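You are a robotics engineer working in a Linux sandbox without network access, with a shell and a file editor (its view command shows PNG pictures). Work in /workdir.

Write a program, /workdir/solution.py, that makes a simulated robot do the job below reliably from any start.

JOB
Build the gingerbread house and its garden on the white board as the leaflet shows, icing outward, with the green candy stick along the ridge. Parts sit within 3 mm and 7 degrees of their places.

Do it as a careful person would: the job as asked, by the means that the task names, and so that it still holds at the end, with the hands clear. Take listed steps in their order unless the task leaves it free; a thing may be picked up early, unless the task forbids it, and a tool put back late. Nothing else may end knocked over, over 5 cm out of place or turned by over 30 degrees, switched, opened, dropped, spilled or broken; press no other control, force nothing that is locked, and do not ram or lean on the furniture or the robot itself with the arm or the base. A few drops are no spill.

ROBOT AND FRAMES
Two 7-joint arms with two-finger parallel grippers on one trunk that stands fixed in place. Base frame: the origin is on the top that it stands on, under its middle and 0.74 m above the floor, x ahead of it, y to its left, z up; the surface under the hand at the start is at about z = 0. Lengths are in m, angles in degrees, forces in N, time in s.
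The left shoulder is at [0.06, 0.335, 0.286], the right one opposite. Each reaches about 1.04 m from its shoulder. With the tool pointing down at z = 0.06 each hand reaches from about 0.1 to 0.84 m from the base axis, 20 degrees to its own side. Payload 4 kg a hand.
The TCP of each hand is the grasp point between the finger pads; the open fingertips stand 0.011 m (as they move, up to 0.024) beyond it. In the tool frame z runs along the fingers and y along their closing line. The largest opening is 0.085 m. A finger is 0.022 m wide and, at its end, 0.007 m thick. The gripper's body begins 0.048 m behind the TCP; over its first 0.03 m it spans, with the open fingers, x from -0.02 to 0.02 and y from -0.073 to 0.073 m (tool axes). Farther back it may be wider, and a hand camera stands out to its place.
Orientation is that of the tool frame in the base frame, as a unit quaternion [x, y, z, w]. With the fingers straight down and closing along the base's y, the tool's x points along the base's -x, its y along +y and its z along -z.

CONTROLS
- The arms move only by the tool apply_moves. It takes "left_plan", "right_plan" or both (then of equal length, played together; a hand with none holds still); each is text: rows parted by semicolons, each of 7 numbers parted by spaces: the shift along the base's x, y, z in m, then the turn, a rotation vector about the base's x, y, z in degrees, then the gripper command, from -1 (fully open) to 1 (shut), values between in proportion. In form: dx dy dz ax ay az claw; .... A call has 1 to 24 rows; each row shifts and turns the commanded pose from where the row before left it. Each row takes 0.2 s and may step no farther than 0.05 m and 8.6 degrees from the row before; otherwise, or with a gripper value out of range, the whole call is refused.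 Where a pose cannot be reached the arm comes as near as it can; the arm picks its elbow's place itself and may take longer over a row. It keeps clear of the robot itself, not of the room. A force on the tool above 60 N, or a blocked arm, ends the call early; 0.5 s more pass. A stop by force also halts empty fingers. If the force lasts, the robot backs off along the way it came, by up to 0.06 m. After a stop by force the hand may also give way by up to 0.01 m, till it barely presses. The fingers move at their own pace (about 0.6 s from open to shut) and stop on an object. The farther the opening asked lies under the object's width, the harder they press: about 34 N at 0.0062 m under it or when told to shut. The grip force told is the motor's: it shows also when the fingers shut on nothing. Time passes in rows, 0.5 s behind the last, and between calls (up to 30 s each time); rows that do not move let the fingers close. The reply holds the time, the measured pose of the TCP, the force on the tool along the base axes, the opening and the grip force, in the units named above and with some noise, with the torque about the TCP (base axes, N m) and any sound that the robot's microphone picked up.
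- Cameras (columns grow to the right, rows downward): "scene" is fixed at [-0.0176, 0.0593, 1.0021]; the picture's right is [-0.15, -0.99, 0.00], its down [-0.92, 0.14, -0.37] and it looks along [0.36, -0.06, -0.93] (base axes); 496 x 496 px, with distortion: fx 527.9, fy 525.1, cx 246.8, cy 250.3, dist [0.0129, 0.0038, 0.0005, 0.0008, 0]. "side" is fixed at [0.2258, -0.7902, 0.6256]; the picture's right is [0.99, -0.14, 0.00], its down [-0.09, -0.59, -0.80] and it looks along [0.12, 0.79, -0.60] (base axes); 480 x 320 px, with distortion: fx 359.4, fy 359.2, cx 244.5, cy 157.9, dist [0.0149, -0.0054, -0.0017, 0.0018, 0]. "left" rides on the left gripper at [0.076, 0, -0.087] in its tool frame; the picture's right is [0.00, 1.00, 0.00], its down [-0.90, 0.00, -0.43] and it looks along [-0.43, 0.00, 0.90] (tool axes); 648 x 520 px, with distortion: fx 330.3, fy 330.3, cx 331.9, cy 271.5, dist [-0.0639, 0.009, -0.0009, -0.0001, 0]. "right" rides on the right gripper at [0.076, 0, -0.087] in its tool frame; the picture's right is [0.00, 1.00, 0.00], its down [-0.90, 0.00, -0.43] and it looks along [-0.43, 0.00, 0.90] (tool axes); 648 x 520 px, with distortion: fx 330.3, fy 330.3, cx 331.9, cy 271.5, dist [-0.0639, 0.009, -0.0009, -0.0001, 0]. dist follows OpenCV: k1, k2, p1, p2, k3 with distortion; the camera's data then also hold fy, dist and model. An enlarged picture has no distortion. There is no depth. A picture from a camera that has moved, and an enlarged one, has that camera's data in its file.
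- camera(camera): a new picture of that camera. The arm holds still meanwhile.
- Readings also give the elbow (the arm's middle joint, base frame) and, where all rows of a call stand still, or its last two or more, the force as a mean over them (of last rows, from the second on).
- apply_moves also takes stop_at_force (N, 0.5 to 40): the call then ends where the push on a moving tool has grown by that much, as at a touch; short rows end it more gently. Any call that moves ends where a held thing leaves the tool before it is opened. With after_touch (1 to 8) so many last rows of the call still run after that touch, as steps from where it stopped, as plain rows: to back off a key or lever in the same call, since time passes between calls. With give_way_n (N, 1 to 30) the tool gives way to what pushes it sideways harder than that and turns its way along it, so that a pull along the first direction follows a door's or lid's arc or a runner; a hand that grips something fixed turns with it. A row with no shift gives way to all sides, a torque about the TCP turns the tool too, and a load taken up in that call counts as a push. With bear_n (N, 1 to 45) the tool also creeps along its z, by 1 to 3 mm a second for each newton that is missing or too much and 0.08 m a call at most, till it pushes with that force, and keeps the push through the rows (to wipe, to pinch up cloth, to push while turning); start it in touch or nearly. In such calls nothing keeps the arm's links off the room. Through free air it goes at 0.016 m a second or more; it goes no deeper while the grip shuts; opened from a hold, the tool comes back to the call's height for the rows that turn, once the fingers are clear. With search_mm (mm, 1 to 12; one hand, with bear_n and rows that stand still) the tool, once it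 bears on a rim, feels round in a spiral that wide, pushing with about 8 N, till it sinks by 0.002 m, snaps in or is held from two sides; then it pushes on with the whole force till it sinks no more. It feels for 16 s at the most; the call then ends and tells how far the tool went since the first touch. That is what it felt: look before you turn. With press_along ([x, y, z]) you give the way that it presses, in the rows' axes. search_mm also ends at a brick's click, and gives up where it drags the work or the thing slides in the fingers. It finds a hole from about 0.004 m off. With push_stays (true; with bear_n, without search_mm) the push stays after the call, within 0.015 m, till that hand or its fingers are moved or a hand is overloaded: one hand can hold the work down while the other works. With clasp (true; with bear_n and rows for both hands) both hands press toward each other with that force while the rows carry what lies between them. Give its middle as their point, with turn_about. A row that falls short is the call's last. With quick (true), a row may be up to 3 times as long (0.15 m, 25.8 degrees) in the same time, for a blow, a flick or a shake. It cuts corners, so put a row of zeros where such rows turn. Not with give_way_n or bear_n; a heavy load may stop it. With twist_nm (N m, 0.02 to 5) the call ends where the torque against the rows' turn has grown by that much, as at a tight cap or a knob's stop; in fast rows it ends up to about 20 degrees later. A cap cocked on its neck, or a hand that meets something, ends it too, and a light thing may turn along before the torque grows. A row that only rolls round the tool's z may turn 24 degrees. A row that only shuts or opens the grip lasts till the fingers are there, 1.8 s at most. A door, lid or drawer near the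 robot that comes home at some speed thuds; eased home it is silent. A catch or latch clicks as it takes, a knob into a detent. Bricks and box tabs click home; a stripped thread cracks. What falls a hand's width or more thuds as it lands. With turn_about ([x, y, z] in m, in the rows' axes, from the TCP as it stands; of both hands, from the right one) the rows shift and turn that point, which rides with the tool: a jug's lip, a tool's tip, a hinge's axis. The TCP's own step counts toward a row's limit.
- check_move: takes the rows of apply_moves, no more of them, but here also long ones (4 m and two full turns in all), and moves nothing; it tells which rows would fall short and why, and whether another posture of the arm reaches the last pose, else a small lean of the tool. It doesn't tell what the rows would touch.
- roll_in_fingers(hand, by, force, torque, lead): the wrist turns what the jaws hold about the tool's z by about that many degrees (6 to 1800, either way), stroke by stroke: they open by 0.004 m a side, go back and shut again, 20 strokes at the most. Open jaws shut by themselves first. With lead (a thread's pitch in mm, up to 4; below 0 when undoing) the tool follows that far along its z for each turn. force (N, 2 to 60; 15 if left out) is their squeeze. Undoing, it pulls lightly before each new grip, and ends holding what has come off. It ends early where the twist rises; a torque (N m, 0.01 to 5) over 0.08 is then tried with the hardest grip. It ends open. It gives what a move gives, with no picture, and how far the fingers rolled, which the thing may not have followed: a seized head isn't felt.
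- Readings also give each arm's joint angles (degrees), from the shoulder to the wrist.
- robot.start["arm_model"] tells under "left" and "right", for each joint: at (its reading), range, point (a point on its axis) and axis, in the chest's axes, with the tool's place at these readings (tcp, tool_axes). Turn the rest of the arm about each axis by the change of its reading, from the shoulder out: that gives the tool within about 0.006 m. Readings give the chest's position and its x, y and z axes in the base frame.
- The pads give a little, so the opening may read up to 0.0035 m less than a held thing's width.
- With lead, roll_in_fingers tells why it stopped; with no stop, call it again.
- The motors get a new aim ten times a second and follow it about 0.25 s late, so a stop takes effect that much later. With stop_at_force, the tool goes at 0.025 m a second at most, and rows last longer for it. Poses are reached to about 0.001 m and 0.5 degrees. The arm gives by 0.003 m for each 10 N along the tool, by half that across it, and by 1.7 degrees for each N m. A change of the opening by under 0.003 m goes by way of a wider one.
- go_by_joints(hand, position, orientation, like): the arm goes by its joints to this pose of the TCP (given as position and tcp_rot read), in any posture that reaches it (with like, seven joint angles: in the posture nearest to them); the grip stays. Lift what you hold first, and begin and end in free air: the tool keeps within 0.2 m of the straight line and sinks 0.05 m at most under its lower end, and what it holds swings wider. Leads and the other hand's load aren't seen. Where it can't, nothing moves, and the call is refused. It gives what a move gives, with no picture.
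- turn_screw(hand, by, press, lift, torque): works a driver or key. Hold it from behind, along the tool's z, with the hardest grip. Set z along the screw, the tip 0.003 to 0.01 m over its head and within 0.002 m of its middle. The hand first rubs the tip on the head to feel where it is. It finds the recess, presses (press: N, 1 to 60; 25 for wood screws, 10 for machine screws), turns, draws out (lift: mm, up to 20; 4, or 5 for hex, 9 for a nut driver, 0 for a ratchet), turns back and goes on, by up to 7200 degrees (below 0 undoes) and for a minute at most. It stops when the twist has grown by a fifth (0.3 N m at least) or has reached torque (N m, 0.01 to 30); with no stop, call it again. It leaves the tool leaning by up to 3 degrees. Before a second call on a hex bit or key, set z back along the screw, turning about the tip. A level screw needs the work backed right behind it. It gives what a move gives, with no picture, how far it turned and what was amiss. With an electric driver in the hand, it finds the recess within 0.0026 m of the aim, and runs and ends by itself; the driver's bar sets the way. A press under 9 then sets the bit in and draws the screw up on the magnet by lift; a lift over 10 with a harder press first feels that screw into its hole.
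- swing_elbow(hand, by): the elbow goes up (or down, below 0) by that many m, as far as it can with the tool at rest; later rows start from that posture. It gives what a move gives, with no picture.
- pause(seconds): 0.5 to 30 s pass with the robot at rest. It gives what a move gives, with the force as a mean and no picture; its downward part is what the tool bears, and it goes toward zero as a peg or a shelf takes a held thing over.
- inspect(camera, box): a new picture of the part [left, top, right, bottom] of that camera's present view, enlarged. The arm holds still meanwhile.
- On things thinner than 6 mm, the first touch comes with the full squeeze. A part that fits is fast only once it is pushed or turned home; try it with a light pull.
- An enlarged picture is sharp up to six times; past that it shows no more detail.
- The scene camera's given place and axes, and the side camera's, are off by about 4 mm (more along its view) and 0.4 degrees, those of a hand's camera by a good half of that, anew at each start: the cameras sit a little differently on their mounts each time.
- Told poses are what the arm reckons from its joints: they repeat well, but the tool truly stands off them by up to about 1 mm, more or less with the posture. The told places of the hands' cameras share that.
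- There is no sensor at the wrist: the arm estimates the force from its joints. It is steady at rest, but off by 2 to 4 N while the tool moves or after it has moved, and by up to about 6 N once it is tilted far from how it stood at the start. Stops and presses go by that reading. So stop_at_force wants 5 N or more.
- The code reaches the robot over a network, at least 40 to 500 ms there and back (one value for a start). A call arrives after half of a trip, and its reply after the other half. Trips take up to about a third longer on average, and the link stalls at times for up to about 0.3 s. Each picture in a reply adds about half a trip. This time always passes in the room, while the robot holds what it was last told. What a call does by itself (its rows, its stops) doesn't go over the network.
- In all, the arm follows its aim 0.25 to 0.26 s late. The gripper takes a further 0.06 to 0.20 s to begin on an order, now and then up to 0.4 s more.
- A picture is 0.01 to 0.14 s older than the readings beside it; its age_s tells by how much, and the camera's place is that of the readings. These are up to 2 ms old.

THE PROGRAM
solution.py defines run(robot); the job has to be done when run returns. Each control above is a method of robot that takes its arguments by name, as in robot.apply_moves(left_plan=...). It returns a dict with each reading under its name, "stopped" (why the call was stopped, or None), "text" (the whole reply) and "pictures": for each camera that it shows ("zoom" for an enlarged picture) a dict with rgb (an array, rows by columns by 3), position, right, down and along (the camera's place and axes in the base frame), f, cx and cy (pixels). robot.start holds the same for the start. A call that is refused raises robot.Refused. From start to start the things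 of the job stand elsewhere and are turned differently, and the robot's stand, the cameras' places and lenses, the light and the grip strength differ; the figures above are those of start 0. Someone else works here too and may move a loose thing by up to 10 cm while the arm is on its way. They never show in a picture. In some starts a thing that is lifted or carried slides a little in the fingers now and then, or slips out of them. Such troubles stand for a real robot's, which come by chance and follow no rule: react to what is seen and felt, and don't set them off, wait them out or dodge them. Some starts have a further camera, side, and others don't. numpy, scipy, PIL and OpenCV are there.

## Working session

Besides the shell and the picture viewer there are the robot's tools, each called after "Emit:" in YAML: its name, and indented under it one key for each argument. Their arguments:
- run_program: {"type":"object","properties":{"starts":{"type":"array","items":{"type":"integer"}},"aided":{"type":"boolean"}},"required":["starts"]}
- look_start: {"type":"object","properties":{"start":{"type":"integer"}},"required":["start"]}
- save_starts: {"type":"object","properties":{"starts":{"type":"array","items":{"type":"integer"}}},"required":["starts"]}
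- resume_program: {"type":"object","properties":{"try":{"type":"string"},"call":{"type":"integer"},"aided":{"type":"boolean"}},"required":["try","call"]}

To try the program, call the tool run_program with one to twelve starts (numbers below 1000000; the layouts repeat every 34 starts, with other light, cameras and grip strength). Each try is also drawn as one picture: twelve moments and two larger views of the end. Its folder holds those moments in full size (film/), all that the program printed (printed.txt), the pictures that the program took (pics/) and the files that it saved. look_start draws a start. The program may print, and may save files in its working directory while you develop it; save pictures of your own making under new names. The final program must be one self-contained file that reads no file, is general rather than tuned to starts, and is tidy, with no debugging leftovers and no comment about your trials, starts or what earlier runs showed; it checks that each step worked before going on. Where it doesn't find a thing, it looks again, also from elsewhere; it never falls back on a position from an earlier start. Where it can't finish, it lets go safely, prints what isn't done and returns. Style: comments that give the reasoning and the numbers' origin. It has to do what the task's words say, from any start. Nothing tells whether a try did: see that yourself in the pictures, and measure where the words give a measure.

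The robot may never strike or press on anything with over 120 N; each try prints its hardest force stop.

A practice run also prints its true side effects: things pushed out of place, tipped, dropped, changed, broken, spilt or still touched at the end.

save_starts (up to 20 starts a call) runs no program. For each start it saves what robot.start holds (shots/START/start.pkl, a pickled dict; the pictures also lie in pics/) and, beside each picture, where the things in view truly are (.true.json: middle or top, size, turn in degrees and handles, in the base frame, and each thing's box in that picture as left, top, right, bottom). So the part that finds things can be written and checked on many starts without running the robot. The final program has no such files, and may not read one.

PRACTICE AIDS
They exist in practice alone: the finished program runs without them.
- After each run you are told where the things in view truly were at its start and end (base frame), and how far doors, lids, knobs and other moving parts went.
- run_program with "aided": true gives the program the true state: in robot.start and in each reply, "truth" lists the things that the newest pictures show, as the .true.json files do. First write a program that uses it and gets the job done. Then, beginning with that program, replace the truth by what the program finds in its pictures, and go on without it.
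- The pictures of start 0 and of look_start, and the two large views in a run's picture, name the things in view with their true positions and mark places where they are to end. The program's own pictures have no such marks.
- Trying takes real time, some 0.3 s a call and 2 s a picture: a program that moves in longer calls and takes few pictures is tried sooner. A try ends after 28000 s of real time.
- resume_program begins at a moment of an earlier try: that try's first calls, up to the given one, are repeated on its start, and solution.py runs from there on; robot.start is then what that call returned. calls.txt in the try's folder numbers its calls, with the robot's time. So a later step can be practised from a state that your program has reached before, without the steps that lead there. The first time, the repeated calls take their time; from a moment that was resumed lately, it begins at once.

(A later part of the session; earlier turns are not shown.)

View /workdir/m.png

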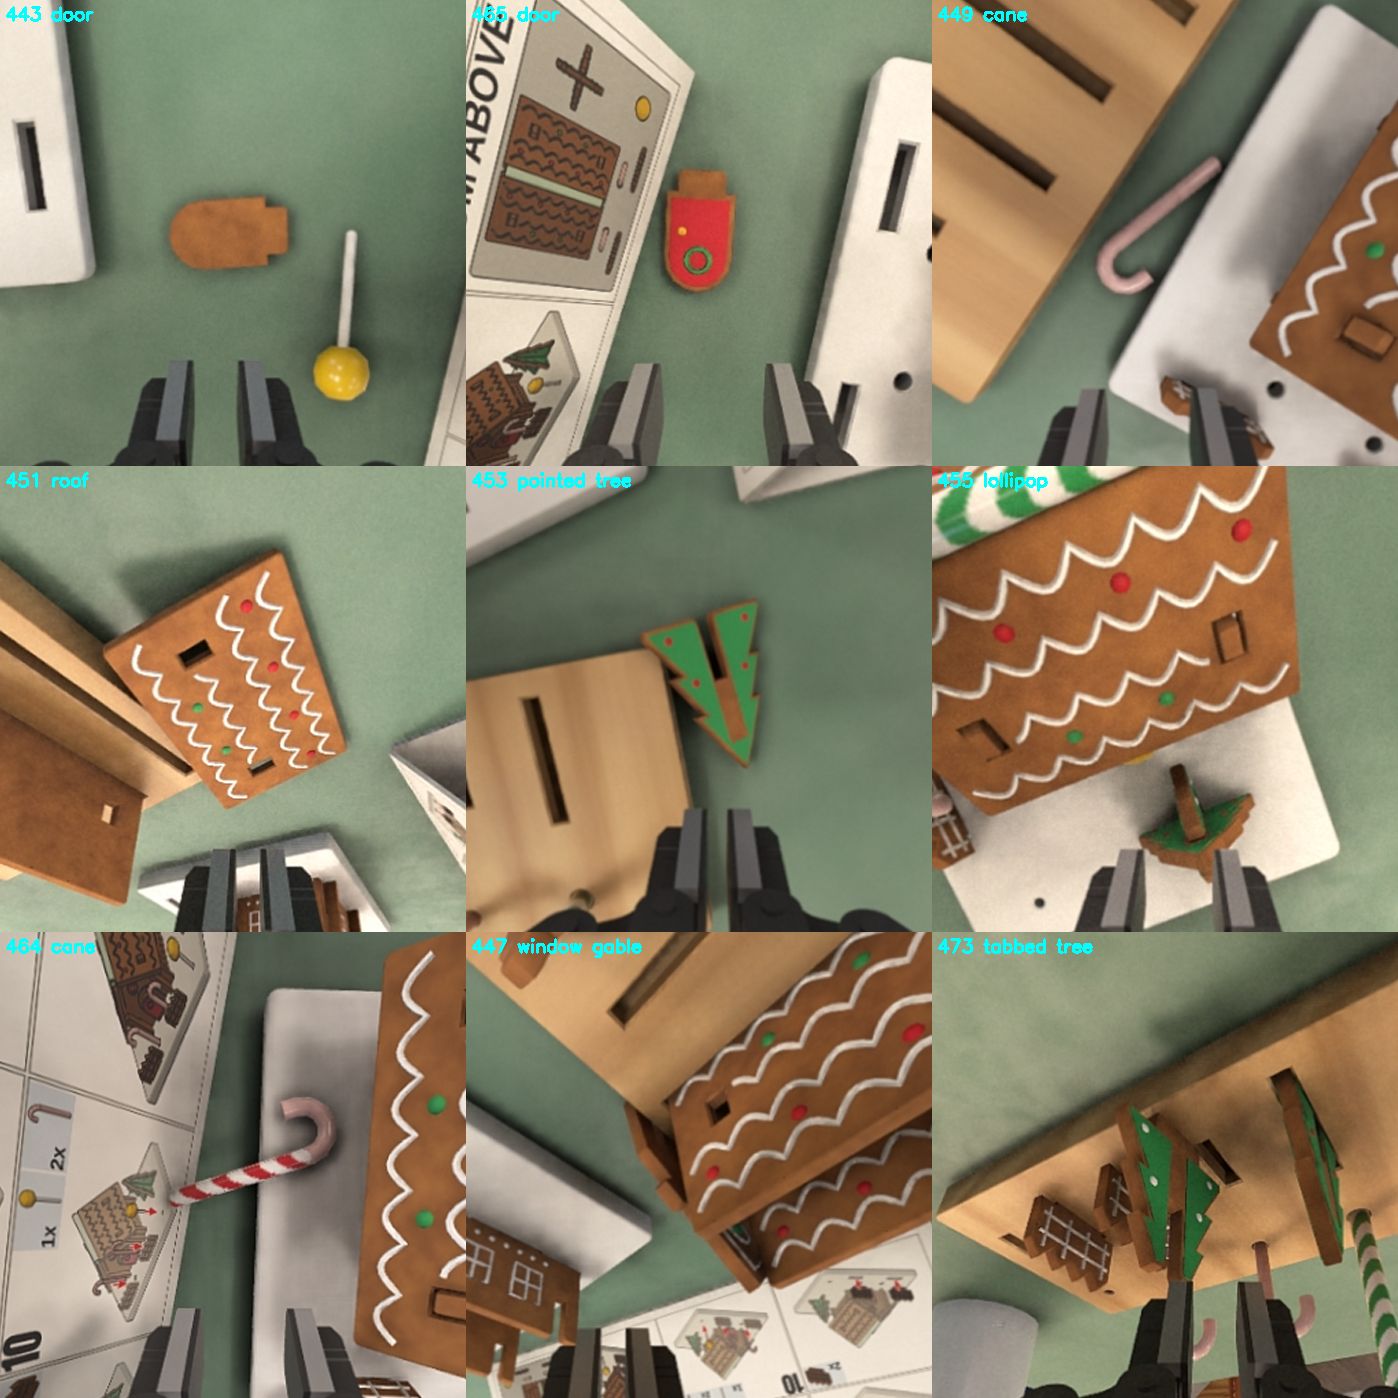

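```bash
cd /workdir && cat build.sh && ./build.sh final && wc -l solution.py && grep -n '#D\|!!' solution.py | head; python -m pyflakes solution.py 2>&1 | head -30; grep -n 'open(\|pickle\|imread\|truth' solution.py | head
```

```text
#!/bin/bash
cd /workdir
python - "$@" <<'P'
import glob,sys
s='\n\n'.join(open(f).read() for f in sorted(glob.glob('src/*.py')))
if 'final' not in sys.argv: s+=open('hooks.py').read()
else: s='\n'.join(l for l in s.split('\n') if not l.endswith('#D')).replace('print(f"!! ','print(f"')
open('solution.py','w').write(s); compile(s,'s','exec'); print(len(s.splitlines()),'lines')
P
2677 lines
2677 solution.py
python3.13: No module named pyflakes
```

```bash
cd /workdir && grep -n '#D' src/*.py | cut -c1-220
```

```text
src/i_hands.py:87:            print(" grip", round(width, 1), round(asked, 1), round(arm.width, 1), arm.grip)  #D
src/i_hands.py:92:                print(" paused", round(arm.width, 1), arm.grip)  #D
src/i_hands.py:226:        print("  refit", thing.kind, round(share, 2), round(length), step(before, thing.local).round(1))  #D
src/j_survey.py:122:                    print("found", thing.kind, round(best[thing][0], 2), thing.T[:2, 3].round(), round(yaw_of(thing.T)))  #D
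src/j_survey.py:138:            print("examine", base.kind, [round(m, 2) for m, _ in tries])  #D
src/j_survey.py:164:            print("calibrated", arm.name, fit.x[-6:].round(2), np.round([fit.of[board][0], fit.of[rack][0]], 2))  #D
src/j_survey.py:170:        print("scene", fit.x[-6:].round(1), [round(fit.of[t][0], 2) for t in room.things.values()], fit.x[[0, 1, 6, 7, 12, 13, 18, 19]].round(1))  #D
src/j_survey.py:186:            print("over", thing.kind, round(staying, 2), round(support, 2), np.round(apart(old, thing.T)))  #D
src/j_survey.py:234:            print("lollipop", head.round(), ridge.max().round(2), part.T[:3, 2].round(2), fit.x.round(1), np.round(fit.of[part], 2))  #D
src/j_survey.py:283:        print(" tries", part.kind, np.round([s for s, _ in tries], 2))  #D
src/j_survey.py:313:        print(" made out", part.kind, round(support, 2), T[:3, 3].round(), T[2, :3].round(2))  #D
src/j_survey.py:346:            print(" strays", [(round(m, 1), p.round()) for m, p in rated])  #D
src/k_job.py:52:        print(" at", step(arm.T, target).round(1))  #D
src/k_job.py:92:        print(" slide", round(support, 2), round(length), step(np.eye(4), inv(before) @ found).round(1))  #D
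src/k_job.py:110:        print(" held", round(support, 2), round(length), round(distance, 1), round(angle, 1), part.slid)  #D
src/k_job.py:119:        print("  rocked", round(support, 2), step(np.eye(4), inv(held) @ found).round(1))  #D
src/k_job.py:151:        print(" crossed", step(before, part.local).round(1))  #D
src/k_job.py:164:            print("  fingers", np.round(fingers, 2))  #D
src/k_job.py:173:                print(" measured", step(before @ shift(*part.shape.middle), part.local @ shift(*part.shape.middle)).round(1))  #D
src/k_job.py:196:                print("  early stop", height)  #D
src/k_job.py:201:        print("  line", np.round(aside, 1), miss.round(1))  #D
src/k_job.py:213:                print("  hook", round(error, 1), round(angle, 1))  #D
src/k_job.py:233:        print(" in", round(short, 1), step(arm.T, self.aim(part, stop)).round(1))  #D
src/k_job.py:240:            print("  gap", round(short, 1))  #D
src/k_job.py:329:            print(" verify", len(views), error.round(1))  #D
src/k_job.py:375:                print("plan", seat.name, round(cost, 1), [(s.task, s.arm.name, s.seat and s.seat.name) for s in stops][1:],  #D
src/k_job.py:376:                      stops[0].grasp.width, stops[0].grasp.T[:3, 2].round(2), apply(stops[0].grasp.T, vec(0, 0, 24)).round())  #D
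src/k_job.py:413:            print("review", [(p.kind[:6], round(fit.of[p][0], 2), round(fit.of[p][1])) for p in parts])  #D
```

```bash
cd /workdir && cat src/k_job.py
```

```text
# ---------------------------------------------------------------- the job

def faces_camera(part):
    """Whether this is a plate that is held across, by its side edges, so that the hand's camera sees its face."""
    sight = unit(apply(part.local, part.shape.middle) - HAND_CAMERA[:3, 3])
    return part.kind not in LYING and abs(part.local[1, 0]) > 0.7 and abs(sight @ part.local[:3, 1]) > 0.25


def squared(expected, measured):
    """A held part's pose in the tool. The pads square it and centre it, so only the rest of what was measured counts."""
    return moved(expected, step(expected, measured) * (1, 0, 1, 0, 1, 0))


def sidesteps(part, seat):
    """Where a part is tried in turn, off its aim in its own axes. The chamfers catch it from about 1.5 mm away."""
    if seat.hole:
        # Candy is measured anew after a miss, so every fourth try is straight again.
        triples = [arc(0, 0, radius, start, start + 240, 3) for radius, start in ((2.2, 0), (2.2, 60), (4, 30), (4, 90))]
        return [(0, 0, 0)] + [(x, y, 0) for triple in triples for x, y in [(0, 0)] + triple]
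    if part.kind in LYING:
        return [(0, 0, 0)]
    if part.kind == "roof" and seat.base == "board":
        return [(0, 0, 0), (0, 0, 1.5), (0, 0, -1.5), (1.2, 0, 0), (-1.2, 0, 0), (0, 0, 3)]
    return [(0, y, 0) for y in (0, 0.9, -0.9, 1.8, -1.8)]


class Job(Survey):

    def take(self, part, stop):
        """Grips the part where it stands or lies, or in the other hand, and frees it."""
        arm, grasp, holder = stop.arm, stop.grasp, part.base if part.base in self.room.arms else None
        if not holder:
            part.put(stop.T, part.base)
        self.travel(arm, stop.before, grasp.opening(True))
        view = self.look(arm)
        if part.base and not holder:
            self.locate(part.base, view, bare=not any(part.seat in seats for seats in STEPS))
        seated = part.seat and part.base and (part.kind in LYING or any(near(part.local, T, 1.5, 3) for T in part.seat.poses))
        if seated and part.seat.hole:
            part.local = rooted(part)
        least = 0.25 if seated else 0.55  # gingerbread hardly stands out from a rack's wood
        loose = slotted(part) if seated else adrift(part, 2, 1) if holder else resting(part, 2, 1)
        if self.refit([view], loose, least, FINE if seated else COARSE) < least:
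            if not holder:
                part.lose()
            raise Failed("it isn't where it was")
        target = part.T @ grasp.T
        if not near(arm.T @ shift(z=BACK), target, 12, 12):
            raise Failed("it lies differently than it seemed from afar")
        stopped = (self.slide(arm, target @ shift(z=8 - BACK), target @ shift(z=-6), pace=5, stop_at_force=10)
                   or self.slide(arm, target, pace=3, stop_at_force=10))
        print(" at", step(arm.T, target).round(1))  #D
        if not near(arm.T, target, 3, 2.5):
            self.back_off(arm)
            raise Failed(f"the fingers didn't get there: {stopped}")
        if not self.grip(arm, part, grasp):
            closed = arm.width
            self.fingers(arm, grasp.opening(True))
            self.back_off(arm)
            raise Failed(f"the fingers closed to {closed:.1f} mm")

        out = self.room.way_out(part.seat)
        part.local, part.base, part.seat = squared(inv(grasp.T), inv(arm.T) @ part.T), arm, None
        arm.load, arm.held_width, arm.held_grip = part, arm.width, arm.grip
        part.done, part.slid, part.false_alarms = False, not seated, 0
        if holder:
            holder.load = None
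            self.fingers(holder, holder.held_width + 8)
            self.back_off(holder)
        elif self.slide(arm, shift(*out) @ arm.T, pace=5, stop_at_force=20):
            arm.load = None
            part.lose()
            self.fingers(arm, grasp.opening(False))
            self.back_off(arm)
            raise Failed("it doesn't come free")

    def slide_of(self, arm, view, allowed):
        """Measures how far a plate that faces the hand's camera has slid along its height, and takes that into account,
        with a lean of more than allowed degrees. The view errs by up to 1.5 mm and 1.5 degrees, and doesn't tell the
        plate's distance."""
        part, before, tries = arm.load, arm.load.local, []
        for slide in (0, 5, -5, 10, -10):
            part.local = before @ shift(z=slide)
            support, length = self.fit([view], [(part, part.local @ shift(z=18), (0.2, 0.02, 3, 3, 0.5, 1))], FINE).of[part]
            tries.append((support, part.local) if length > 50 else (0.85 * (slide == 0), before))  # the house may hide it
            if tries[-1][0] > 0.94:
                break
        support, found = max(tries, key=lambda item: item[0])
        _, _, slide, lean, _, _ = step(np.eye(4), inv(before) @ found)
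        part.slid = support < 0.8 - 0.15 * part.false_alarms
        part.local = before if part.slid else found if abs(lean) > allowed else before @ shift(z=slide * (abs(slide) > 2))
        print(" slide", round(support, 2), round(length), step(np.eye(4), inv(before) @ found).round(1))  #D
        return np.inf if part.slid else apart(before, part.local)[0]

    def still_held(self, arm, view, allowed):
        """Whether the hand's own camera shows the part in the fingers as expected, within allowed mm.

        Mostly it sees the part edge on, or from above; that tells of a slide, but doesn't measure it.
        """
        part, before, candy = arm.load, arm.load.local, arm.load.kind in LYING
        if faces_camera(part):
            return self.slide_of(arm, view, max(allowed, 2)) < np.inf
        support, length = self.fit([view], [gripped(part, 1, 2.5 if candy else 1)], FINE).of[part]
        pads = shift(z=15)
        distance, angle = apart(pads, part.local @ inv(before) @ pads)
        allowed += candy + part.false_alarms
        part.local = before
        part.slid = length > 20 and (support < 0.6 - 0.2 * part.false_alarms or distance > allowed
                                     or angle > allowed * (4 if candy or arm.held_width > 20 else 1.3))
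        print(" held", round(support, 2), round(length), round(distance, 1), round(angle, 1), part.slid)  #D
        return not part.slid

    def rocked(self, part, view):
        """The pose in the tool at which the hand's camera finds a cane; that tells the hook's turn to 1.5 degrees."""
        held = part.local
        self.fit([view], [(part, pose(held[:3, :3], (0, 0, 17)), (1, 1, 1, 4, 4, 8))], (4,) + FINE)
        support = self.refit([view], gripped(part, 1, 2.5), 0, FINE[1:])
        found, part.local = part.local, held
        print("  rocked", round(support, 2), step(np.eye(4), inv(held) @ found).round(1))  #D
        return found if support > 0.75 else held

    def gauge(self, part, views):
        """Fits a held part to views from two sides, and tells how well they support it."""
        before = part.local
        # A search over a wide range can stray, so it has to do better than the pose that was expected.
        expected = self.refit(views, gripped(part, 1, 2), 0) + 0.02, part.local
        part.local = before
        for _ in range(2):
            self.refit(views, gripped(part, 5, 8), 0, COARSE[:3])
        searched = self.refit(views, gripped(part, 1, 2), 0), part.local
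        support, part.local = max(expected, searched, key=lambda item: item[0])
        return support

    def cross_check(self, part, base, own):
        """Measures candy that is held over a hole, with the other hand's camera too; tells whether that worked.

        The own camera can't tell how far away the foot is. Both views are set right by the board or rack in them.
        """
        arm, before = part.base, part.local
        other, shaft = self.room.other(arm), apply(part.T, grid([0], [0], range(0, 41, 10)))
        sight = unit((shaft[0] - own.T[:3, 3]) * (1, 1, 0))
        try:
            side = self.visit([other], shaft, 330, OBLIQUE, liking=lambda ways: 0.4 + 0.6 * np.abs(np.cross(ways, sight)[:, 2]))
        except NoWay:
            return False
        side = self.align(self.closer(side, shaft[0], 100), base, bare=True)
        self.park(other)
        if self.gauge(part, [side, own]) < 0.75:
            part.local = before
            return False
        print(" crossed", step(before, part.local).round(1))  #D
        part.slid, arm.held_width = False, arm.width
        return True

    def measure_load(self, arm):
        """Holds the part up to the scene camera, which measures it from the side against a finger."""
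        part, before = arm.load, arm.load.local
        for q in self.room.showings(arm, self.scene)[:30:10]:
            self.travel(arm, q)
            own = self.look(arm)
            side = self.closer(self.scene, apply(part.T, part.shape.middle), part.shape.radius + 35)
            side.arm, side.tool, side.width = arm, arm.T, arm.width
            fingers = self.fit([side], [], COARSE, [side], (5, 5, 3, 0.05, 0.05, 0.2)).support()
            print("  fingers", np.round(fingers, 2))  #D
            self.gauge(part, [side, own])
            if fingers[0] > 0.6 and self.refit([side, own], gripped(part, 1, 1), 0, FINE, shaky=[side],
                                               sigma=(1, 1, 2, 0, 0, 0.2)) > 0.75:
                middle = shift(*part.shape.middle)
                if part.kind not in LYING and arm.held_width < 20:
                    part.local = squared(before @ middle, part.local @ middle) @ inv(middle)
                part.slid, part.false_alarms = False, (part.false_alarms + 1) * near(before @ middle, part.local @ middle, 1.5, 3)
                arm.held_width = arm.width
                print(" measured", step(before @ shift(*part.shape.middle), part.local @ shift(*part.shape.middle)).round(1))  #D
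                return
            part.local = before
        part.slid, part.false_alarms = False, part.false_alarms + 1  # the seat is tried with the pose as last known
        raise Failed("it can't be made out in the fingers")

    def aim(self, part, stop, height=0.0, aside=(0, 0, 0)):
        """The tool's pose that holds the part this high over its seat, and aside of it in the part's own axes."""
        over = self.room.frame(stop.seat) @ shift(*-height * stop.seat.way) @ stop.release
        return over @ stop.place @ shift(*aside) @ inv(part.local)

    def shortfall(self, part, stop):
        """How far the part has still to go into its seat; a roof is measured at its holes."""
        point = vec(0, 0, 36.7 * (part.kind == "roof"))
        way = self.room.frame(stop.seat)[:3, :3] @ stop.seat.way
        return (apply(self.aim(part, stop) @ part.local, point) - apply(part.T, point)) @ way

    def line_up(self, part, stop, aside):
        """Brings the part to 2 mm before its seat. The arm stops up to 1 mm off; each step takes out what the last one left."""
        way = self.room.frame(stop.seat)[:3, :3] @ stop.seat.way
        for height in (9, 5.5, 2, 4, 2):
            target = self.aim(part, stop, stop.seat.depth + height, aside)
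            if self.slide(stop.arm, target, pace=3, stop_at_force=7) or not near(stop.arm.T, target, 3, 2.5):
                print("  early stop", height)  #D
                return False
            miss = step(part.T, target @ part.local)[:3]
            if height == 2 and np.linalg.norm(np.cross(miss, way)) < 0.5:
                break
        print("  line", np.round(aside, 1), miss.round(1))  #D
        return True

    def point_hook(self, part, stop, view):
        """Turns a cane in its hole until the hook points the right way, or as far as there is room for the hand."""
        arm, foot = stop.arm, shift(*part.T[:3, 3])
        error = step(arm.T @ self.rocked(part, view), self.room.frame(stop.seat) @ stop.place)[5]
        fingers, fixed = Solids(gripper_boxes(stop.grasp.opening(False))), Solids(self.room.furniture())
        for angle in np.sign(error) * np.arange(abs(error), 2.5, -2):
            target = foot @ turn(z=angle) @ inv(foot) @ arm.T
            leaving = np.array([target @ shift(z=-d) for d in (0, 15, 30, BACK)])
            if fingers.gaps(leaving[:, None] @ fingers.T, fixed).min() > 1 and self.reaches(arm, [arm.T, target, leaving[-1]]):
                print("  hook", round(error, 1), round(angle, 1))  #D
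                self.slide(arm, target, pace=1, stop_at_force=7)
                return

    def push(self, part, stop, aside):
        """Lowers the part from there, and tells whether it went home.

        Gingerbread is held so lightly that it slides in the fingers when it meets a rim, and the hand goes on.
        """
        arm, seat = stop.arm, stop.seat
        enough = max(seat.depth - 9, 3) if part.kind in LYING else 3  # from this near, it drops home when it is let go
        if faces_camera(part):
            # The fingers are close to the foot here, so it must not slide far: a first push only tries the slot.
            guided = seat.depth - stop.release[2, 3]
            enough = guided - 3.5
            self.slide(arm, self.aim(part, stop, guided - 4.7, aside), pace=2.5, stop_at_force=7)
            if self.slide_of(arm, self.look(arm), 3.5) > 2 and self.shortfall(part, stop) > enough:
                return False
        self.slide(arm, self.aim(part, stop, -1, aside), pace=2.5 if seat.depth < 30 else 4, stop_at_force=7)
        view, short = self.look(arm), self.shortfall(part, stop)
        print(" in", round(short, 1), step(arm.T, self.aim(part, stop)).round(1))  #D
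        if part.kind == "roof" and seat.base == "board":
            # A roof that lies on the lugs only rocks between the pads; the view tells its gap to 0.6 mm.
            held = part.local
            self.locate(self.room.things["board"], view)
            support = self.refit([view], (part, pose(held[:3, :3], (0, 0, 15)), (1, 0.3, 1, 2, 1, 1)), 0)
            short, part.local = self.shortfall(part, stop), held
            print("  gap", round(short, 1))  #D
            return support > 0.6 and short < 1.5
        home = self.still_held(arm, view, 3.5) and self.shortfall(part, stop) < enough
        if seat.hole and part.kind == "cane" and home:
            self.point_hook(part, stop, view)
        return home

    def insert(self, part, stop, view):
        """Puts the part into its seat; after a miss it is tried a little to the side. Tells whether it is fully home."""
        arm, seat, asides = stop.arm, stop.seat, sidesteps(part, stop.seat)
        if not seat.base:  # on the table, it only has to be set down
            self.slide(arm, self.aim(part, stop), pace=3, stop_at_force=7)
            return False
        fingers, fixed = Solids(gripper_boxes(arm.width + 4)), Solids(self.room.furniture())

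        def room_at(aside=(0, 0, 0)):
            return fingers.gaps(self.aim(part, stop, 0, aside) @ fingers.T, fixed)[0]

        for _ in asides:
            # A cane that has turned between the pads lets them close: by 0.3 mm at 8 degrees.
            part.slid = part.kind in LYING and arm.width < arm.held_width - 0.25 or not self.still_held(arm, view, 1.6)
            checked = (seat.hole and (part.slid or part.misses or part.kind == "lollipop")
                       and self.cross_check(part, self.room.things[seat.base], view))
            if part.slid:
                raise Failed("it has slid in the fingers")
            if part.kind == "cane":
                # One that has turned in the fingers may soon fall. It is safest in its hole, however the hook points.
                options = []
                for twist in range(-24, 25, 3):
                    stop.release = stop.place @ turn(z=twist) @ inv(stop.place)
                    options.append((min(room_at(), 2) - abs(twist) / 30, stop.release))
                stop.release = max(options, key=lambda option: option[0])[1]
            aside = asides[part.misses % len(asides)]
            if room_at() < -1.5 or not near(arm.T, self.aim(part, stop, seat.depth + HOVER), 30, 25):
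                raise Failed("it has shifted too far in the fingers")
            if room_at(aside) > min(room_at() - 1, 2.5):
                if self.line_up(part, stop, aside) and self.push(part, stop, aside):
                    return True
                # Halfway down a cross slot it can't fall any more, and mostly drops home once it is let go.
                if seat.depth > 50 and self.shortfall(part, stop) < 35:
                    return False
                way = self.room.frame(seat)[:3, :3] @ seat.way
                self.slide(arm, shift(*way * (self.shortfall(part, stop) - seat.depth - HOVER)) @ arm.T, pace=5)
                view = self.look(arm)
                # Seen edge on, the slide of an upright plate can't be ruled out.
                part.slid = not faces_camera(part) and (part.slid or part.kind not in LYING and part.kind != "roof")
                if seat.hole:
                    part.slid = not checked and part.misses % 4 == 0 and (part.misses > 0 or part.kind == "lollipop")
            part.misses += 1
            if part.slid:
                break
        raise Failed("it didn't go in")

    def leave(self, part, stop):
        arm, seat, base = stop.arm, stop.seat, self.room.things.get(stop.seat.base)
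        self.travel(arm, stop.before)
        view = self.look(arm)
        if base:
            self.locate(base, view, bare=stop.place[2, 3] <= 0 and seat.depth < 30)
        home = self.insert(part, stop, view)
        arm.load, part.local, part.base, part.seat, part.slid, part.misses = None, stop.place, base, seat, False, 0
        self.fingers(arm, stop.grasp.opening(False))
        self.back_off(arm)
        self.verify(part, self.look(arm), home)

    def pose_near(self, part, views, place):
        """The best supported pose of a part that was let go, with that support: at its place, or stuck on the way there."""
        tries = []
        for along in (0, 8, -8, 16, -16) if part.kind == "stick" and not part.seat.hole else ():
            part.local = place @ shift(z=along)
            tries.append((self.refit(views, slotted(part), 0, (4,) + FINE) + 0.02 * (along == 0), part.local))
        for height in (0, 10, 30):
            if not any(support > 0.9 for support, _ in tries):
                part.local = shift(*-part.seat.way * height) @ place
                tries.append((self.refit(views, adrift(part, 3, 4), 0, COARSE if height else FINE), part.local))
        return max(tries, key=lambda item: item[0])

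    def verify(self, part, view, went_home):
        """Makes sure that a part which was let go sits in its seat; from further sides, while that isn't clear."""
        place, base, middle = part.local, part.base, shift(*part.shape.middle)
        views = [self.align(view, base) if base else view]

        def sits():
            """The job allows 3 mm and 7 degrees. Sideways and from below the seat holds the part; there, more is an
            error of sight. Candy leans as far as its hole lets it, some 3 degrees, whatever is done."""
            error = step(place @ middle, part.local @ middle)
            error[:3] -= part.seat.way * np.clip(error[:3] @ part.seat.way, 0, 2.5)
            error[3:] -= place[:3, 2] * (error[3:] @ place[:3, 2]) * (part.kind in ROUND)
            free = place[:3, 2] if part.kind == "stick" else part.seat.way
            print(" verify", len(views), error.round(1))  #D
            if part.seat.hole:
                return near(place, part.local, 2.4, 12) and abs(error[5]) < 5
            return abs(error[:3] @ free) < 2.4 and np.linalg.norm(error[:3]) < 3.8 and np.linalg.norm(error[3:]) < 6

        least = 0.8 if base is self.room.things["board"] else 0.3  # gingerbread hardly stands out from a rack's wood
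        clear = base and went_home and part.kind != "stick"  # an error of sight along the ridge would show in no other way
        if not (clear and self.refit(views, slotted(part), least) > least and sits()):
            for _ in range(2):
                part.local, normal, last = place, part.T[:3, 0 if part.kind == "stick" else 1], views[-1].T[:3, 2]
                view = self.visit(self.room.arms, outline_points(part), 210, OBLIQUE + (0, 15, 30), without=[part],
                                  liking=lambda sight: (0.5 + 0.5 * np.abs(sight @ normal)) * (1 - (sight @ last).clip(0) ** 4))
                views.append(self.align(view, base) if base else view)
                support, part.local = self.pose_near(part, views, place)
                if support > 0.8:
                    break
            if support < 0.6:
                part.local = place
                part.lose()
                raise Failed("it isn't where it was let go")
            if part.seat.hole and near(place, part.local, 8, 90) and abs(step(place, part.local)[2]) < 3:
                part.local = rooted(part)
                self.refit(views, slotted(part), 0)
        if sits():
            part.done = any(part.seat in seats for seats in STEPS)
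            if part.kind not in LYING:
                part.local = place

    def install(self, seat, parts):
        """Fills the seat with one of the parts. After any trouble, it plans anew from what is then known."""
        room, surprised = self.room, False
        parts = [part for part in parts if not part.done]
        for _ in range(20):
            stop = None
            try:
                for arm in room.arms:
                    if arm.load and arm.load.slid:
                        self.measure_load(arm)
                if surprised or all(part.lost for part in parts):
                    self.look_over()
                if all(part.lost for part in parts):
                    self.find(parts[0])
                    parts[0].done = parts[0].seat is seat and any(near(parts[0].local, T, 2.4, 6) for T in seat.poses)
                    if parts[0].done:
                        return True
                cost, part, stops = room.choose([part for part in parts if not part.lost], seat)
                print("plan", seat.name, round(cost, 1), [(s.task, s.arm.name, s.seat and s.seat.name) for s in stops][1:],  #D
                      stops[0].grasp.width, stops[0].grasp.T[:3, 2].round(2), apply(stops[0].grasp.T, vec(0, 0, 24)).round())  #D
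                parts, surprised = [part], False
                for stop in stops:
                    if stop.task == "take":
                        self.take(part, stop)
                    elif stop.task == "offer":
                        self.travel(stop.arm, stop.before)
                    elif stop.task == "leave":
                        self.leave(part, stop)
                    if stop.task == "leave" or part.slid:
                        break
                if part.done:
                    return True
            except Failed as trouble:
                print(f"!! {seat.name}: {trouble}")
                if isinstance(trouble, NoWay) and surprised:
                    if parts[0].base not in room.arms or not self.put_down(parts[0].base):
                        return False
                surprised = not parts[0].slid
                if stop and surprised and not parts[0].lost:
                    room.setbacks.append((stop.arm, stop.T @ stop.grasp.T))
        return False

    def review(self):
        """Looks at the whole board from two sides; later steps could have disturbed what was built before."""
        board, parts = self.room.things["board"], [part for part in self.room.parts if part.done]
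        points, seen = np.array([apply(p.T, p.shape.middle) for p in parts]), {}
        for side in (1, -1):
            best = board.T[:3, :3] @ unit(vec(0.5 * side, 0.6, -1))
            view = self.visit(self.room.arms, points, 280, (-15, 0, 15, 30, 45, 60), without=parts,
                              liking=lambda sight: (sight @ best).clip(0) ** 3)
            self.locate(board, view)
            fit = self.fit([view], [standing(board, 0.5)], FINE[2:])
            for part in parts:
                share, length = fit.of[part]
                if length > 30 and share >= seen.get(part, (0, None))[0]:
                    seen[part] = share, view
            print("review", [(p.kind[:6], round(fit.of[p][0], 2), round(fit.of[p][1])) for p in parts])  #D
        for part, (share, view) in seen.items():
            if share < 0.5:
                part.done = False
                self.verify(part, view, True)

    def put_down(self, arm):
        """Leaves what the arm holds where it is safe: in an opening of a rack, or just over a free spot of the table."""
        room, part = self.room, arm.load
        held = [Grasp(inv(part.local), arm.held_width, 0)]
        seats = [seat for seat in room.spare_seats(part) if seat.base not in ("board", None)]
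        for spot in room.free_spots(part):
            poses = [T @ pose(part.T[:3, :3], (0, 0, 0)) @ shift(*-part.shape.middle) for T in spun(spot, 8)]
            seats.append(Seat("the table", part.kind, [shift(z=-apply(T, part.shape.corners)[:, 2].min()) @ T for T in poses],
                              0, releases=[shift(z=2), shift(z=15)], base=None))
        for seat in seats:
            for _, (stop,) in sorted(room.placings(part, seat, seat.poses, held), key=lambda plan: plan[0])[:2]:
                try:
                    self.leave(part, stop)
                except Failed as trouble:
                    print(f"putting the {part.kind} down: {trouble}")
                if not arm.load:
                    return True
        return False

    def open_seats(self):
        filled = [part.seat for part in self.room.parts if part.done]
        return [left for seats in STEPS for left in [[seat for seat in seats if seat not in filled]] if left]

    def build(self):
        """Takes the leaflet's steps in their order. Later ones rest on earlier ones, so a step that fails ends the
        job, unless its part is in its seat and only just too far off."""
        for _ in range(2):
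            for seats in self.open_seats():
                for seat, parts in self.room.order(seats):
                    if not (self.install(seat, parts)
                            or any(part.seat is seat and near(part.local, T, 4, 12) for part in parts for T in seat.poses)):
                        return
            try:
                self.review()
            except Failed as trouble:
                print(f"checking the house: {trouble}")
            if not self.open_seats():
                return

    def clear(self):
        """Empties the hands and takes them away."""
        for arm in sorted(self.room.arms, key=lambda arm: arm.T[2, 3]):
            try:
                if arm.load:
                    self.put_down(arm)
                self.park(arm)
            except Failed as trouble:
                print(f"clearing the {arm.name} hand: {trouble}")


def run(robot):
    job = Job(robot)
    try:
        job.survey()
        job.build()
    except Failed as trouble:
        print(f"stopped: {trouble}")
    job.clear()
    left = [seat.name for seats in job.open_seats() for seat in seats]
    print("not done: " + ", ".join(left) if left else "the house and its garden are built")
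```

```bash
cd /workdir && cat src/i_hands.py
```

```text
# ---------------------------------------------------------------- moving and looking

FINE = (2.5, 1.2, 0.7, 0.5)  # the rounds of a fit that starts within some 3 mm
COARSE = (8, 3, 1.5, 0.8, 0.5)  # and of one that starts within 15 mm


class Hands:
    """The robot's controls, with the room's model kept up to date."""

    def __init__(self, robot):
        self.robot, self.room = robot, Room(robot.start)
        self.scene, self.scene_error = None, np.eye(4)

    def call(self, control, **arguments):
        try:
            reply = getattr(self.robot, control)(**arguments)
        except self.robot.Refused as refusal:
            raise NoWay(f"{control} was refused: {refusal}")
        for arm in self.room.arms:
            if arm.name + "_position" in reply:
                arm.read(reply)
        return reply

    def watch(self, arm, alarmed):
        """Makes sure after a move that the arm still has its load. A light grip can read as none, so the camera decides."""
        part, before = arm.load, arm.load.local
        if arm.grip > 15 and part.kind not in LYING and 2 < arm.width < 2 * PLATE:
            part.squash(1, (arm.width - 0.25) / (2 * PLATE))
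            arm.held_width = arm.width
        gone = arm.width < arm.held_width - 2.5
        if not gone and arm.grip < min(1.2, arm.held_grip / 2) + 0.8 * alarmed:
            gone = self.refit([self.look(arm)], gripped(part, 3, 3), 0) < 0.6
            part.local, arm.held_grip = before, 0.0
        if gone:
            part.lose()
            arm.load = None
            raise Failed("it slipped out of the fingers")

    @staticmethod
    def plan(arm, poses):
        rows = [np.r_[step(a, b) * (0.001, 0.001, 0.001, 1, 1, 1), arm.claw] for a, b in zip(poses, poses[1:])]
        return {arm.name + "_plan": ";".join(" ".join(f"{value:.5f}" for value in row) for row in rows)}

    def play(self, arm, poses, **options):
        """Goes through the poses, a row each; tells why it stopped, if it did."""
        while len(poses) > 1:
            stopped = self.call("apply_moves", **self.plan(arm, poses[:25]), **options)["stopped"]
            alarmed = "left the tool" in (stopped or "")
            if arm.load:
                self.watch(arm, alarmed)
            if stopped and not alarmed:
                return stopped
            nearest = 1 + np.argmin([sum(apart(arm.T, T)) for T in poses[1:25]])
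            poses = [arm.T] + poses[nearest:] if alarmed else poses[24:]
        return None

    def slide(self, arm, *targets, pace=20.0, **options):
        """Goes in straight lines, pace mm a row. Steps count from the measured pose, so errors don't add up."""
        poses = [arm.T]
        for target in targets:
            start, (distance, angle) = poses[-1], apart(poses[-1], target)
            count = int(max(distance / pace, angle / 5)) + 1
            poses += [moved(start, step(start, target) * (k + 1) / count) for k in range(count)]
        return self.play(arm, poses, **options)

    def fingers(self, arm, opening):
        arm.claw = 1 - 2 * opening / 85
        self.play(arm, [arm.T, arm.T])

    def grip(self, arm, part, grasp):
        """Closes on the part, and tells whether it is there.

        The fingers press harder the further they are sent under its width: 1.6 mm give about 2 N, and 6 mm about
        15 N. Gingerbread gets the least that holds it. Now and then the fingers meet it with the full squeeze all the
        same, and dent it down to the opening that was asked; so they go no deeper, and no more often, than needed.
        Sent under 6 mm they always come that way, so a plate is asked for no less than 6.2 mm.
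        """
        opening, axis = arm.width, np.abs(grasp.T[:3, 1]).argmax()
        width = grasp.width * part.scale[axis]
        gentle = part.kind not in LYING and width > 6.4
        asked = max(min(grasp.width - 1.6, width - 1), 6.2) if gentle else max(width - 6, 0)
        for attempt in range(6 if asked == 6.2 else 4):
            if attempt:
                asked = max(min(asked - 0.3, arm.width - 1), 6.2)
                self.fingers(arm, opening)
            self.fingers(arm, asked)
            print(" grip", round(width, 1), round(asked, 1), round(arm.width, 1), arm.grip)  #D
            if asked == 6.2 and (arm.grip > 15 or arm.width < 6.1 and arm.grip < 2.2 or attempt > 2 and arm.grip < 0.7):
                self.fingers(arm, 0)  # the plate is flattened, and would fall out of that opening
            elif arm.width > width + 1 or gentle and arm.grip > 5.5:
                self.call("pause", seconds=2)  # now and then the fingers are late, or overshoot and come back
                print(" paused", round(arm.width, 1), arm.grip)  #D
            if arm.grip > (2.2 if asked == 6.2 else 1.1) or not gentle:
                break
        if not (max(width - 5, 2) < arm.width < width + 2 and arm.grip > 1.1):
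            return False
        if gentle and asked > 6.2:
            part.squash(axis, arm.width / grasp.width)
        return True

    def back_off(self, arm):
        """Draws the open fingers straight back, slowly while they are beside the part."""
        self.slide(arm, arm.T @ shift(z=-10), arm.T @ shift(z=-BACK), pace=12)

    def reaches(self, arm, poses):
        """Asks the robot whether it can follow these poses from where it is."""
        chosen = [poses[k] for k in np.unique(np.linspace(0, len(poses) - 1, 25).round().astype(int))]
        try:
            return not self.call("check_move", **self.plan(arm, chosen)).get(f"{arm.name} hand would fall short")
        except NoWay:
            return False

    def by_joints(self, arm, goal):
        """In pieces of at most 50 degrees, so that the tool stays near the way that was found free."""
        for q in np.linspace(arm.q, goal, int(np.abs(goal - arm.q).max() / 50) + 2)[1:]:
            T = arm.chain.forward(q)[0][0]
            reply = self.call("go_by_joints", hand=arm.name, position=(T[:3, 3] / 1000).tolist(),
                              orientation=Rotation.from_matrix(T[:3, :3]).as_quat().tolist(), like=q.tolist())
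            if arm.load:
                self.watch(arm, bool(reply["stopped"]))
            if reply["stopped"]:
                raise Failed(f"the {arm.name} arm was stopped: {reply['stopped']}")

    def travel(self, arm, goal, opening=None):
        """Takes the arm to a posture on a free way. The other one is parked first, unless it holds something."""
        other = self.room.other(arm)
        if goal is not arm.parked and not other.load:
            self.park(other)
        if opening and opening < arm.width - 2:
            self.fingers(arm, opening)
        way = self.room.route(arm, arm.q, goal, arm.width, arm.load, self.room.furniture() + other.boxes(other.q))
        arm.trail += list(way[:-1])

        # Rows are much faster than go_by_joints. Each leg starts and ends slowly, so no corner is cut.
        postures = [arm.q]
        for a, b in zip(way, way[1:]):
            tools = arm.chain.forward(np.linspace(a, b, 21))[0]
            distance, angle = 20 * np.max([apart(*pair) for pair in zip(tools, tools[1:])], 0)
            count = int(1.3 * max(distance / 48, angle / 8.2)) + 2
            part = np.arange(1, count + 1) / count
            postures += list(a + (part - 0.28 * np.sin(2 * np.pi * part) / (2 * np.pi))[:, None] * (b - a))
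        poses = list(arm.chain.forward(np.array(postures))[0])
        if self.reaches(arm, poses):
            stopped = self.play(arm, poses)
            if stopped:
                raise Failed(f"the {arm.name} arm was stopped: {stopped}")
        else:
            for q in way[1:]:
                self.by_joints(arm, q)
        if not near(arm.T, poses[-1], 8, 3):
            raise FellShort(f"the {arm.name} arm fell short")
        if opening and opening > arm.width + 1:
            self.fingers(arm, opening)

    def park(self, arm):
        if not arm.is_parked():
            self.travel(arm, arm.parked)

    def look(self, source, box=None):
        """A picture from an arm's camera or from a named one; enlarged, if a box is given."""
        name = source if isinstance(source, str) else source.name
        reply = self.call("camera", camera=name) if box is None else self.call("inspect", camera=name, box=box)
        view = View(reply["pictures"][name if box is None else "zoom"], source)
        if view.arm:
            source.follow(view.T)
            view.T, view.tool, view.width = view.T @ source.mount_error, source.T, source.width
        elif name == "scene":
            view.T = self.scene_error @ view.T
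            self.scene = self.scene if box else view
        return view

    def closer(self, view, centre, radius):
        """An enlarged picture of a ball of this radius, by the camera that took the plain view."""
        seen = apply(inv(view.T), centre)
        half = np.minimum(view.f * radius / seen[2] * view.size / view.size[1], view.size / 2)
        middle = np.clip(view.pixels(seen), half, view.size - half)
        return self.look(view.source, [int(value) for value in np.r_[middle - half, middle + half]])

    def visit(self, arms, points, distance, tilts=(0, 15, 30), **wishes):
        """A picture of the points from the camera of one of these arms."""
        options = [(cost, arm, q) for arm in arms
                   for cost, q in self.room.viewpoints(arm, points, distance, tilts, **wishes)[:3]]
        for _, arm, q in sorted(options, key=lambda option: option[0]):
            try:
                self.travel(arm, q)
                return self.look(arm)
            except (NoWay, FellShort) as trouble:
                print(trouble)
        raise NoWay("no arm finds a place to look from")

    def fit(self, views, loose, widths, shaky=(), sigma=(), bare=False):
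        """Fits things to the views and leaves them where they fit best.

        loose lists a thing, a frame on its base, and how far it may shift along and turn about that
        frame's axes (sigmas). The shaky views share an error of their pose, of about sigma; that is fitted
        too, by the finger pads in them. What stands on a thing counts with it, unless that is fitted bare.
        """
        things, known = [thing for thing, _, _ in loose], self.room.known()
        tracked = things + [t for t in known if t.base in things and t not in things and not bare]
        rest = [t for t in known if t not in tracked]
        before = [thing.local for thing in things]
        grippers = [[(shape(v.width), v.tool) for shape in (finger_pads, finger_bodies)] if v.arm else [] for v in views]
        for view, bodies in zip(views, grippers):
            bodies += [(gripper_shape(arm.width), arm.T) for arm in self.room.arms if arm.load and arm is not view.arm]

        def scene(x, k):
            for i, (thing, frame, _) in enumerate(loose):
                thing.local = frame @ small(x[6 * i:6 * i + 6]) @ inv(frame) @ before[i]
            seen = inv(views[k].T @ small(x[-6:]) if views[k] in shaky else views[k].T)
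            bodies = [(t.shape, t.T) for t in tracked] + grippers[k] + [(t.shape, t.T) for t in rest]
            return [(shape, seen @ T) for shape, T in bodies] + [(self.room.backdrop, seen)]

        sigmas = np.maximum(np.concatenate([s for _, _, s in loose] + [sigma]), 1e-3)
        fit = Fit(views, scene, len(tracked) + bool(shaky), sigmas, widths)
        scene(fit.x, 0)
        fit.of = {thing: fit.support(k) for k, thing in enumerate(tracked)}
        for view in shaky:
            view.T = view.T @ small(fit.x[-6:])
        return fit

    def refit(self, views, loose, least, widths=FINE, **options):
        """Fits one thing and tells how well the pictures support it. Under least, it is left as it was."""
        thing, before = loose[0], loose[0].local
        share, length = self.fit(views, [loose], widths, **options).of[thing]
        support = share * min(length / 25, 1)  # a few stray millimetres of edge prove nothing
        print("  refit", thing.kind, round(share, 2), round(length), step(before, thing.local).round(1))  #D
        if support < least:
            thing.local = before
        return support
```

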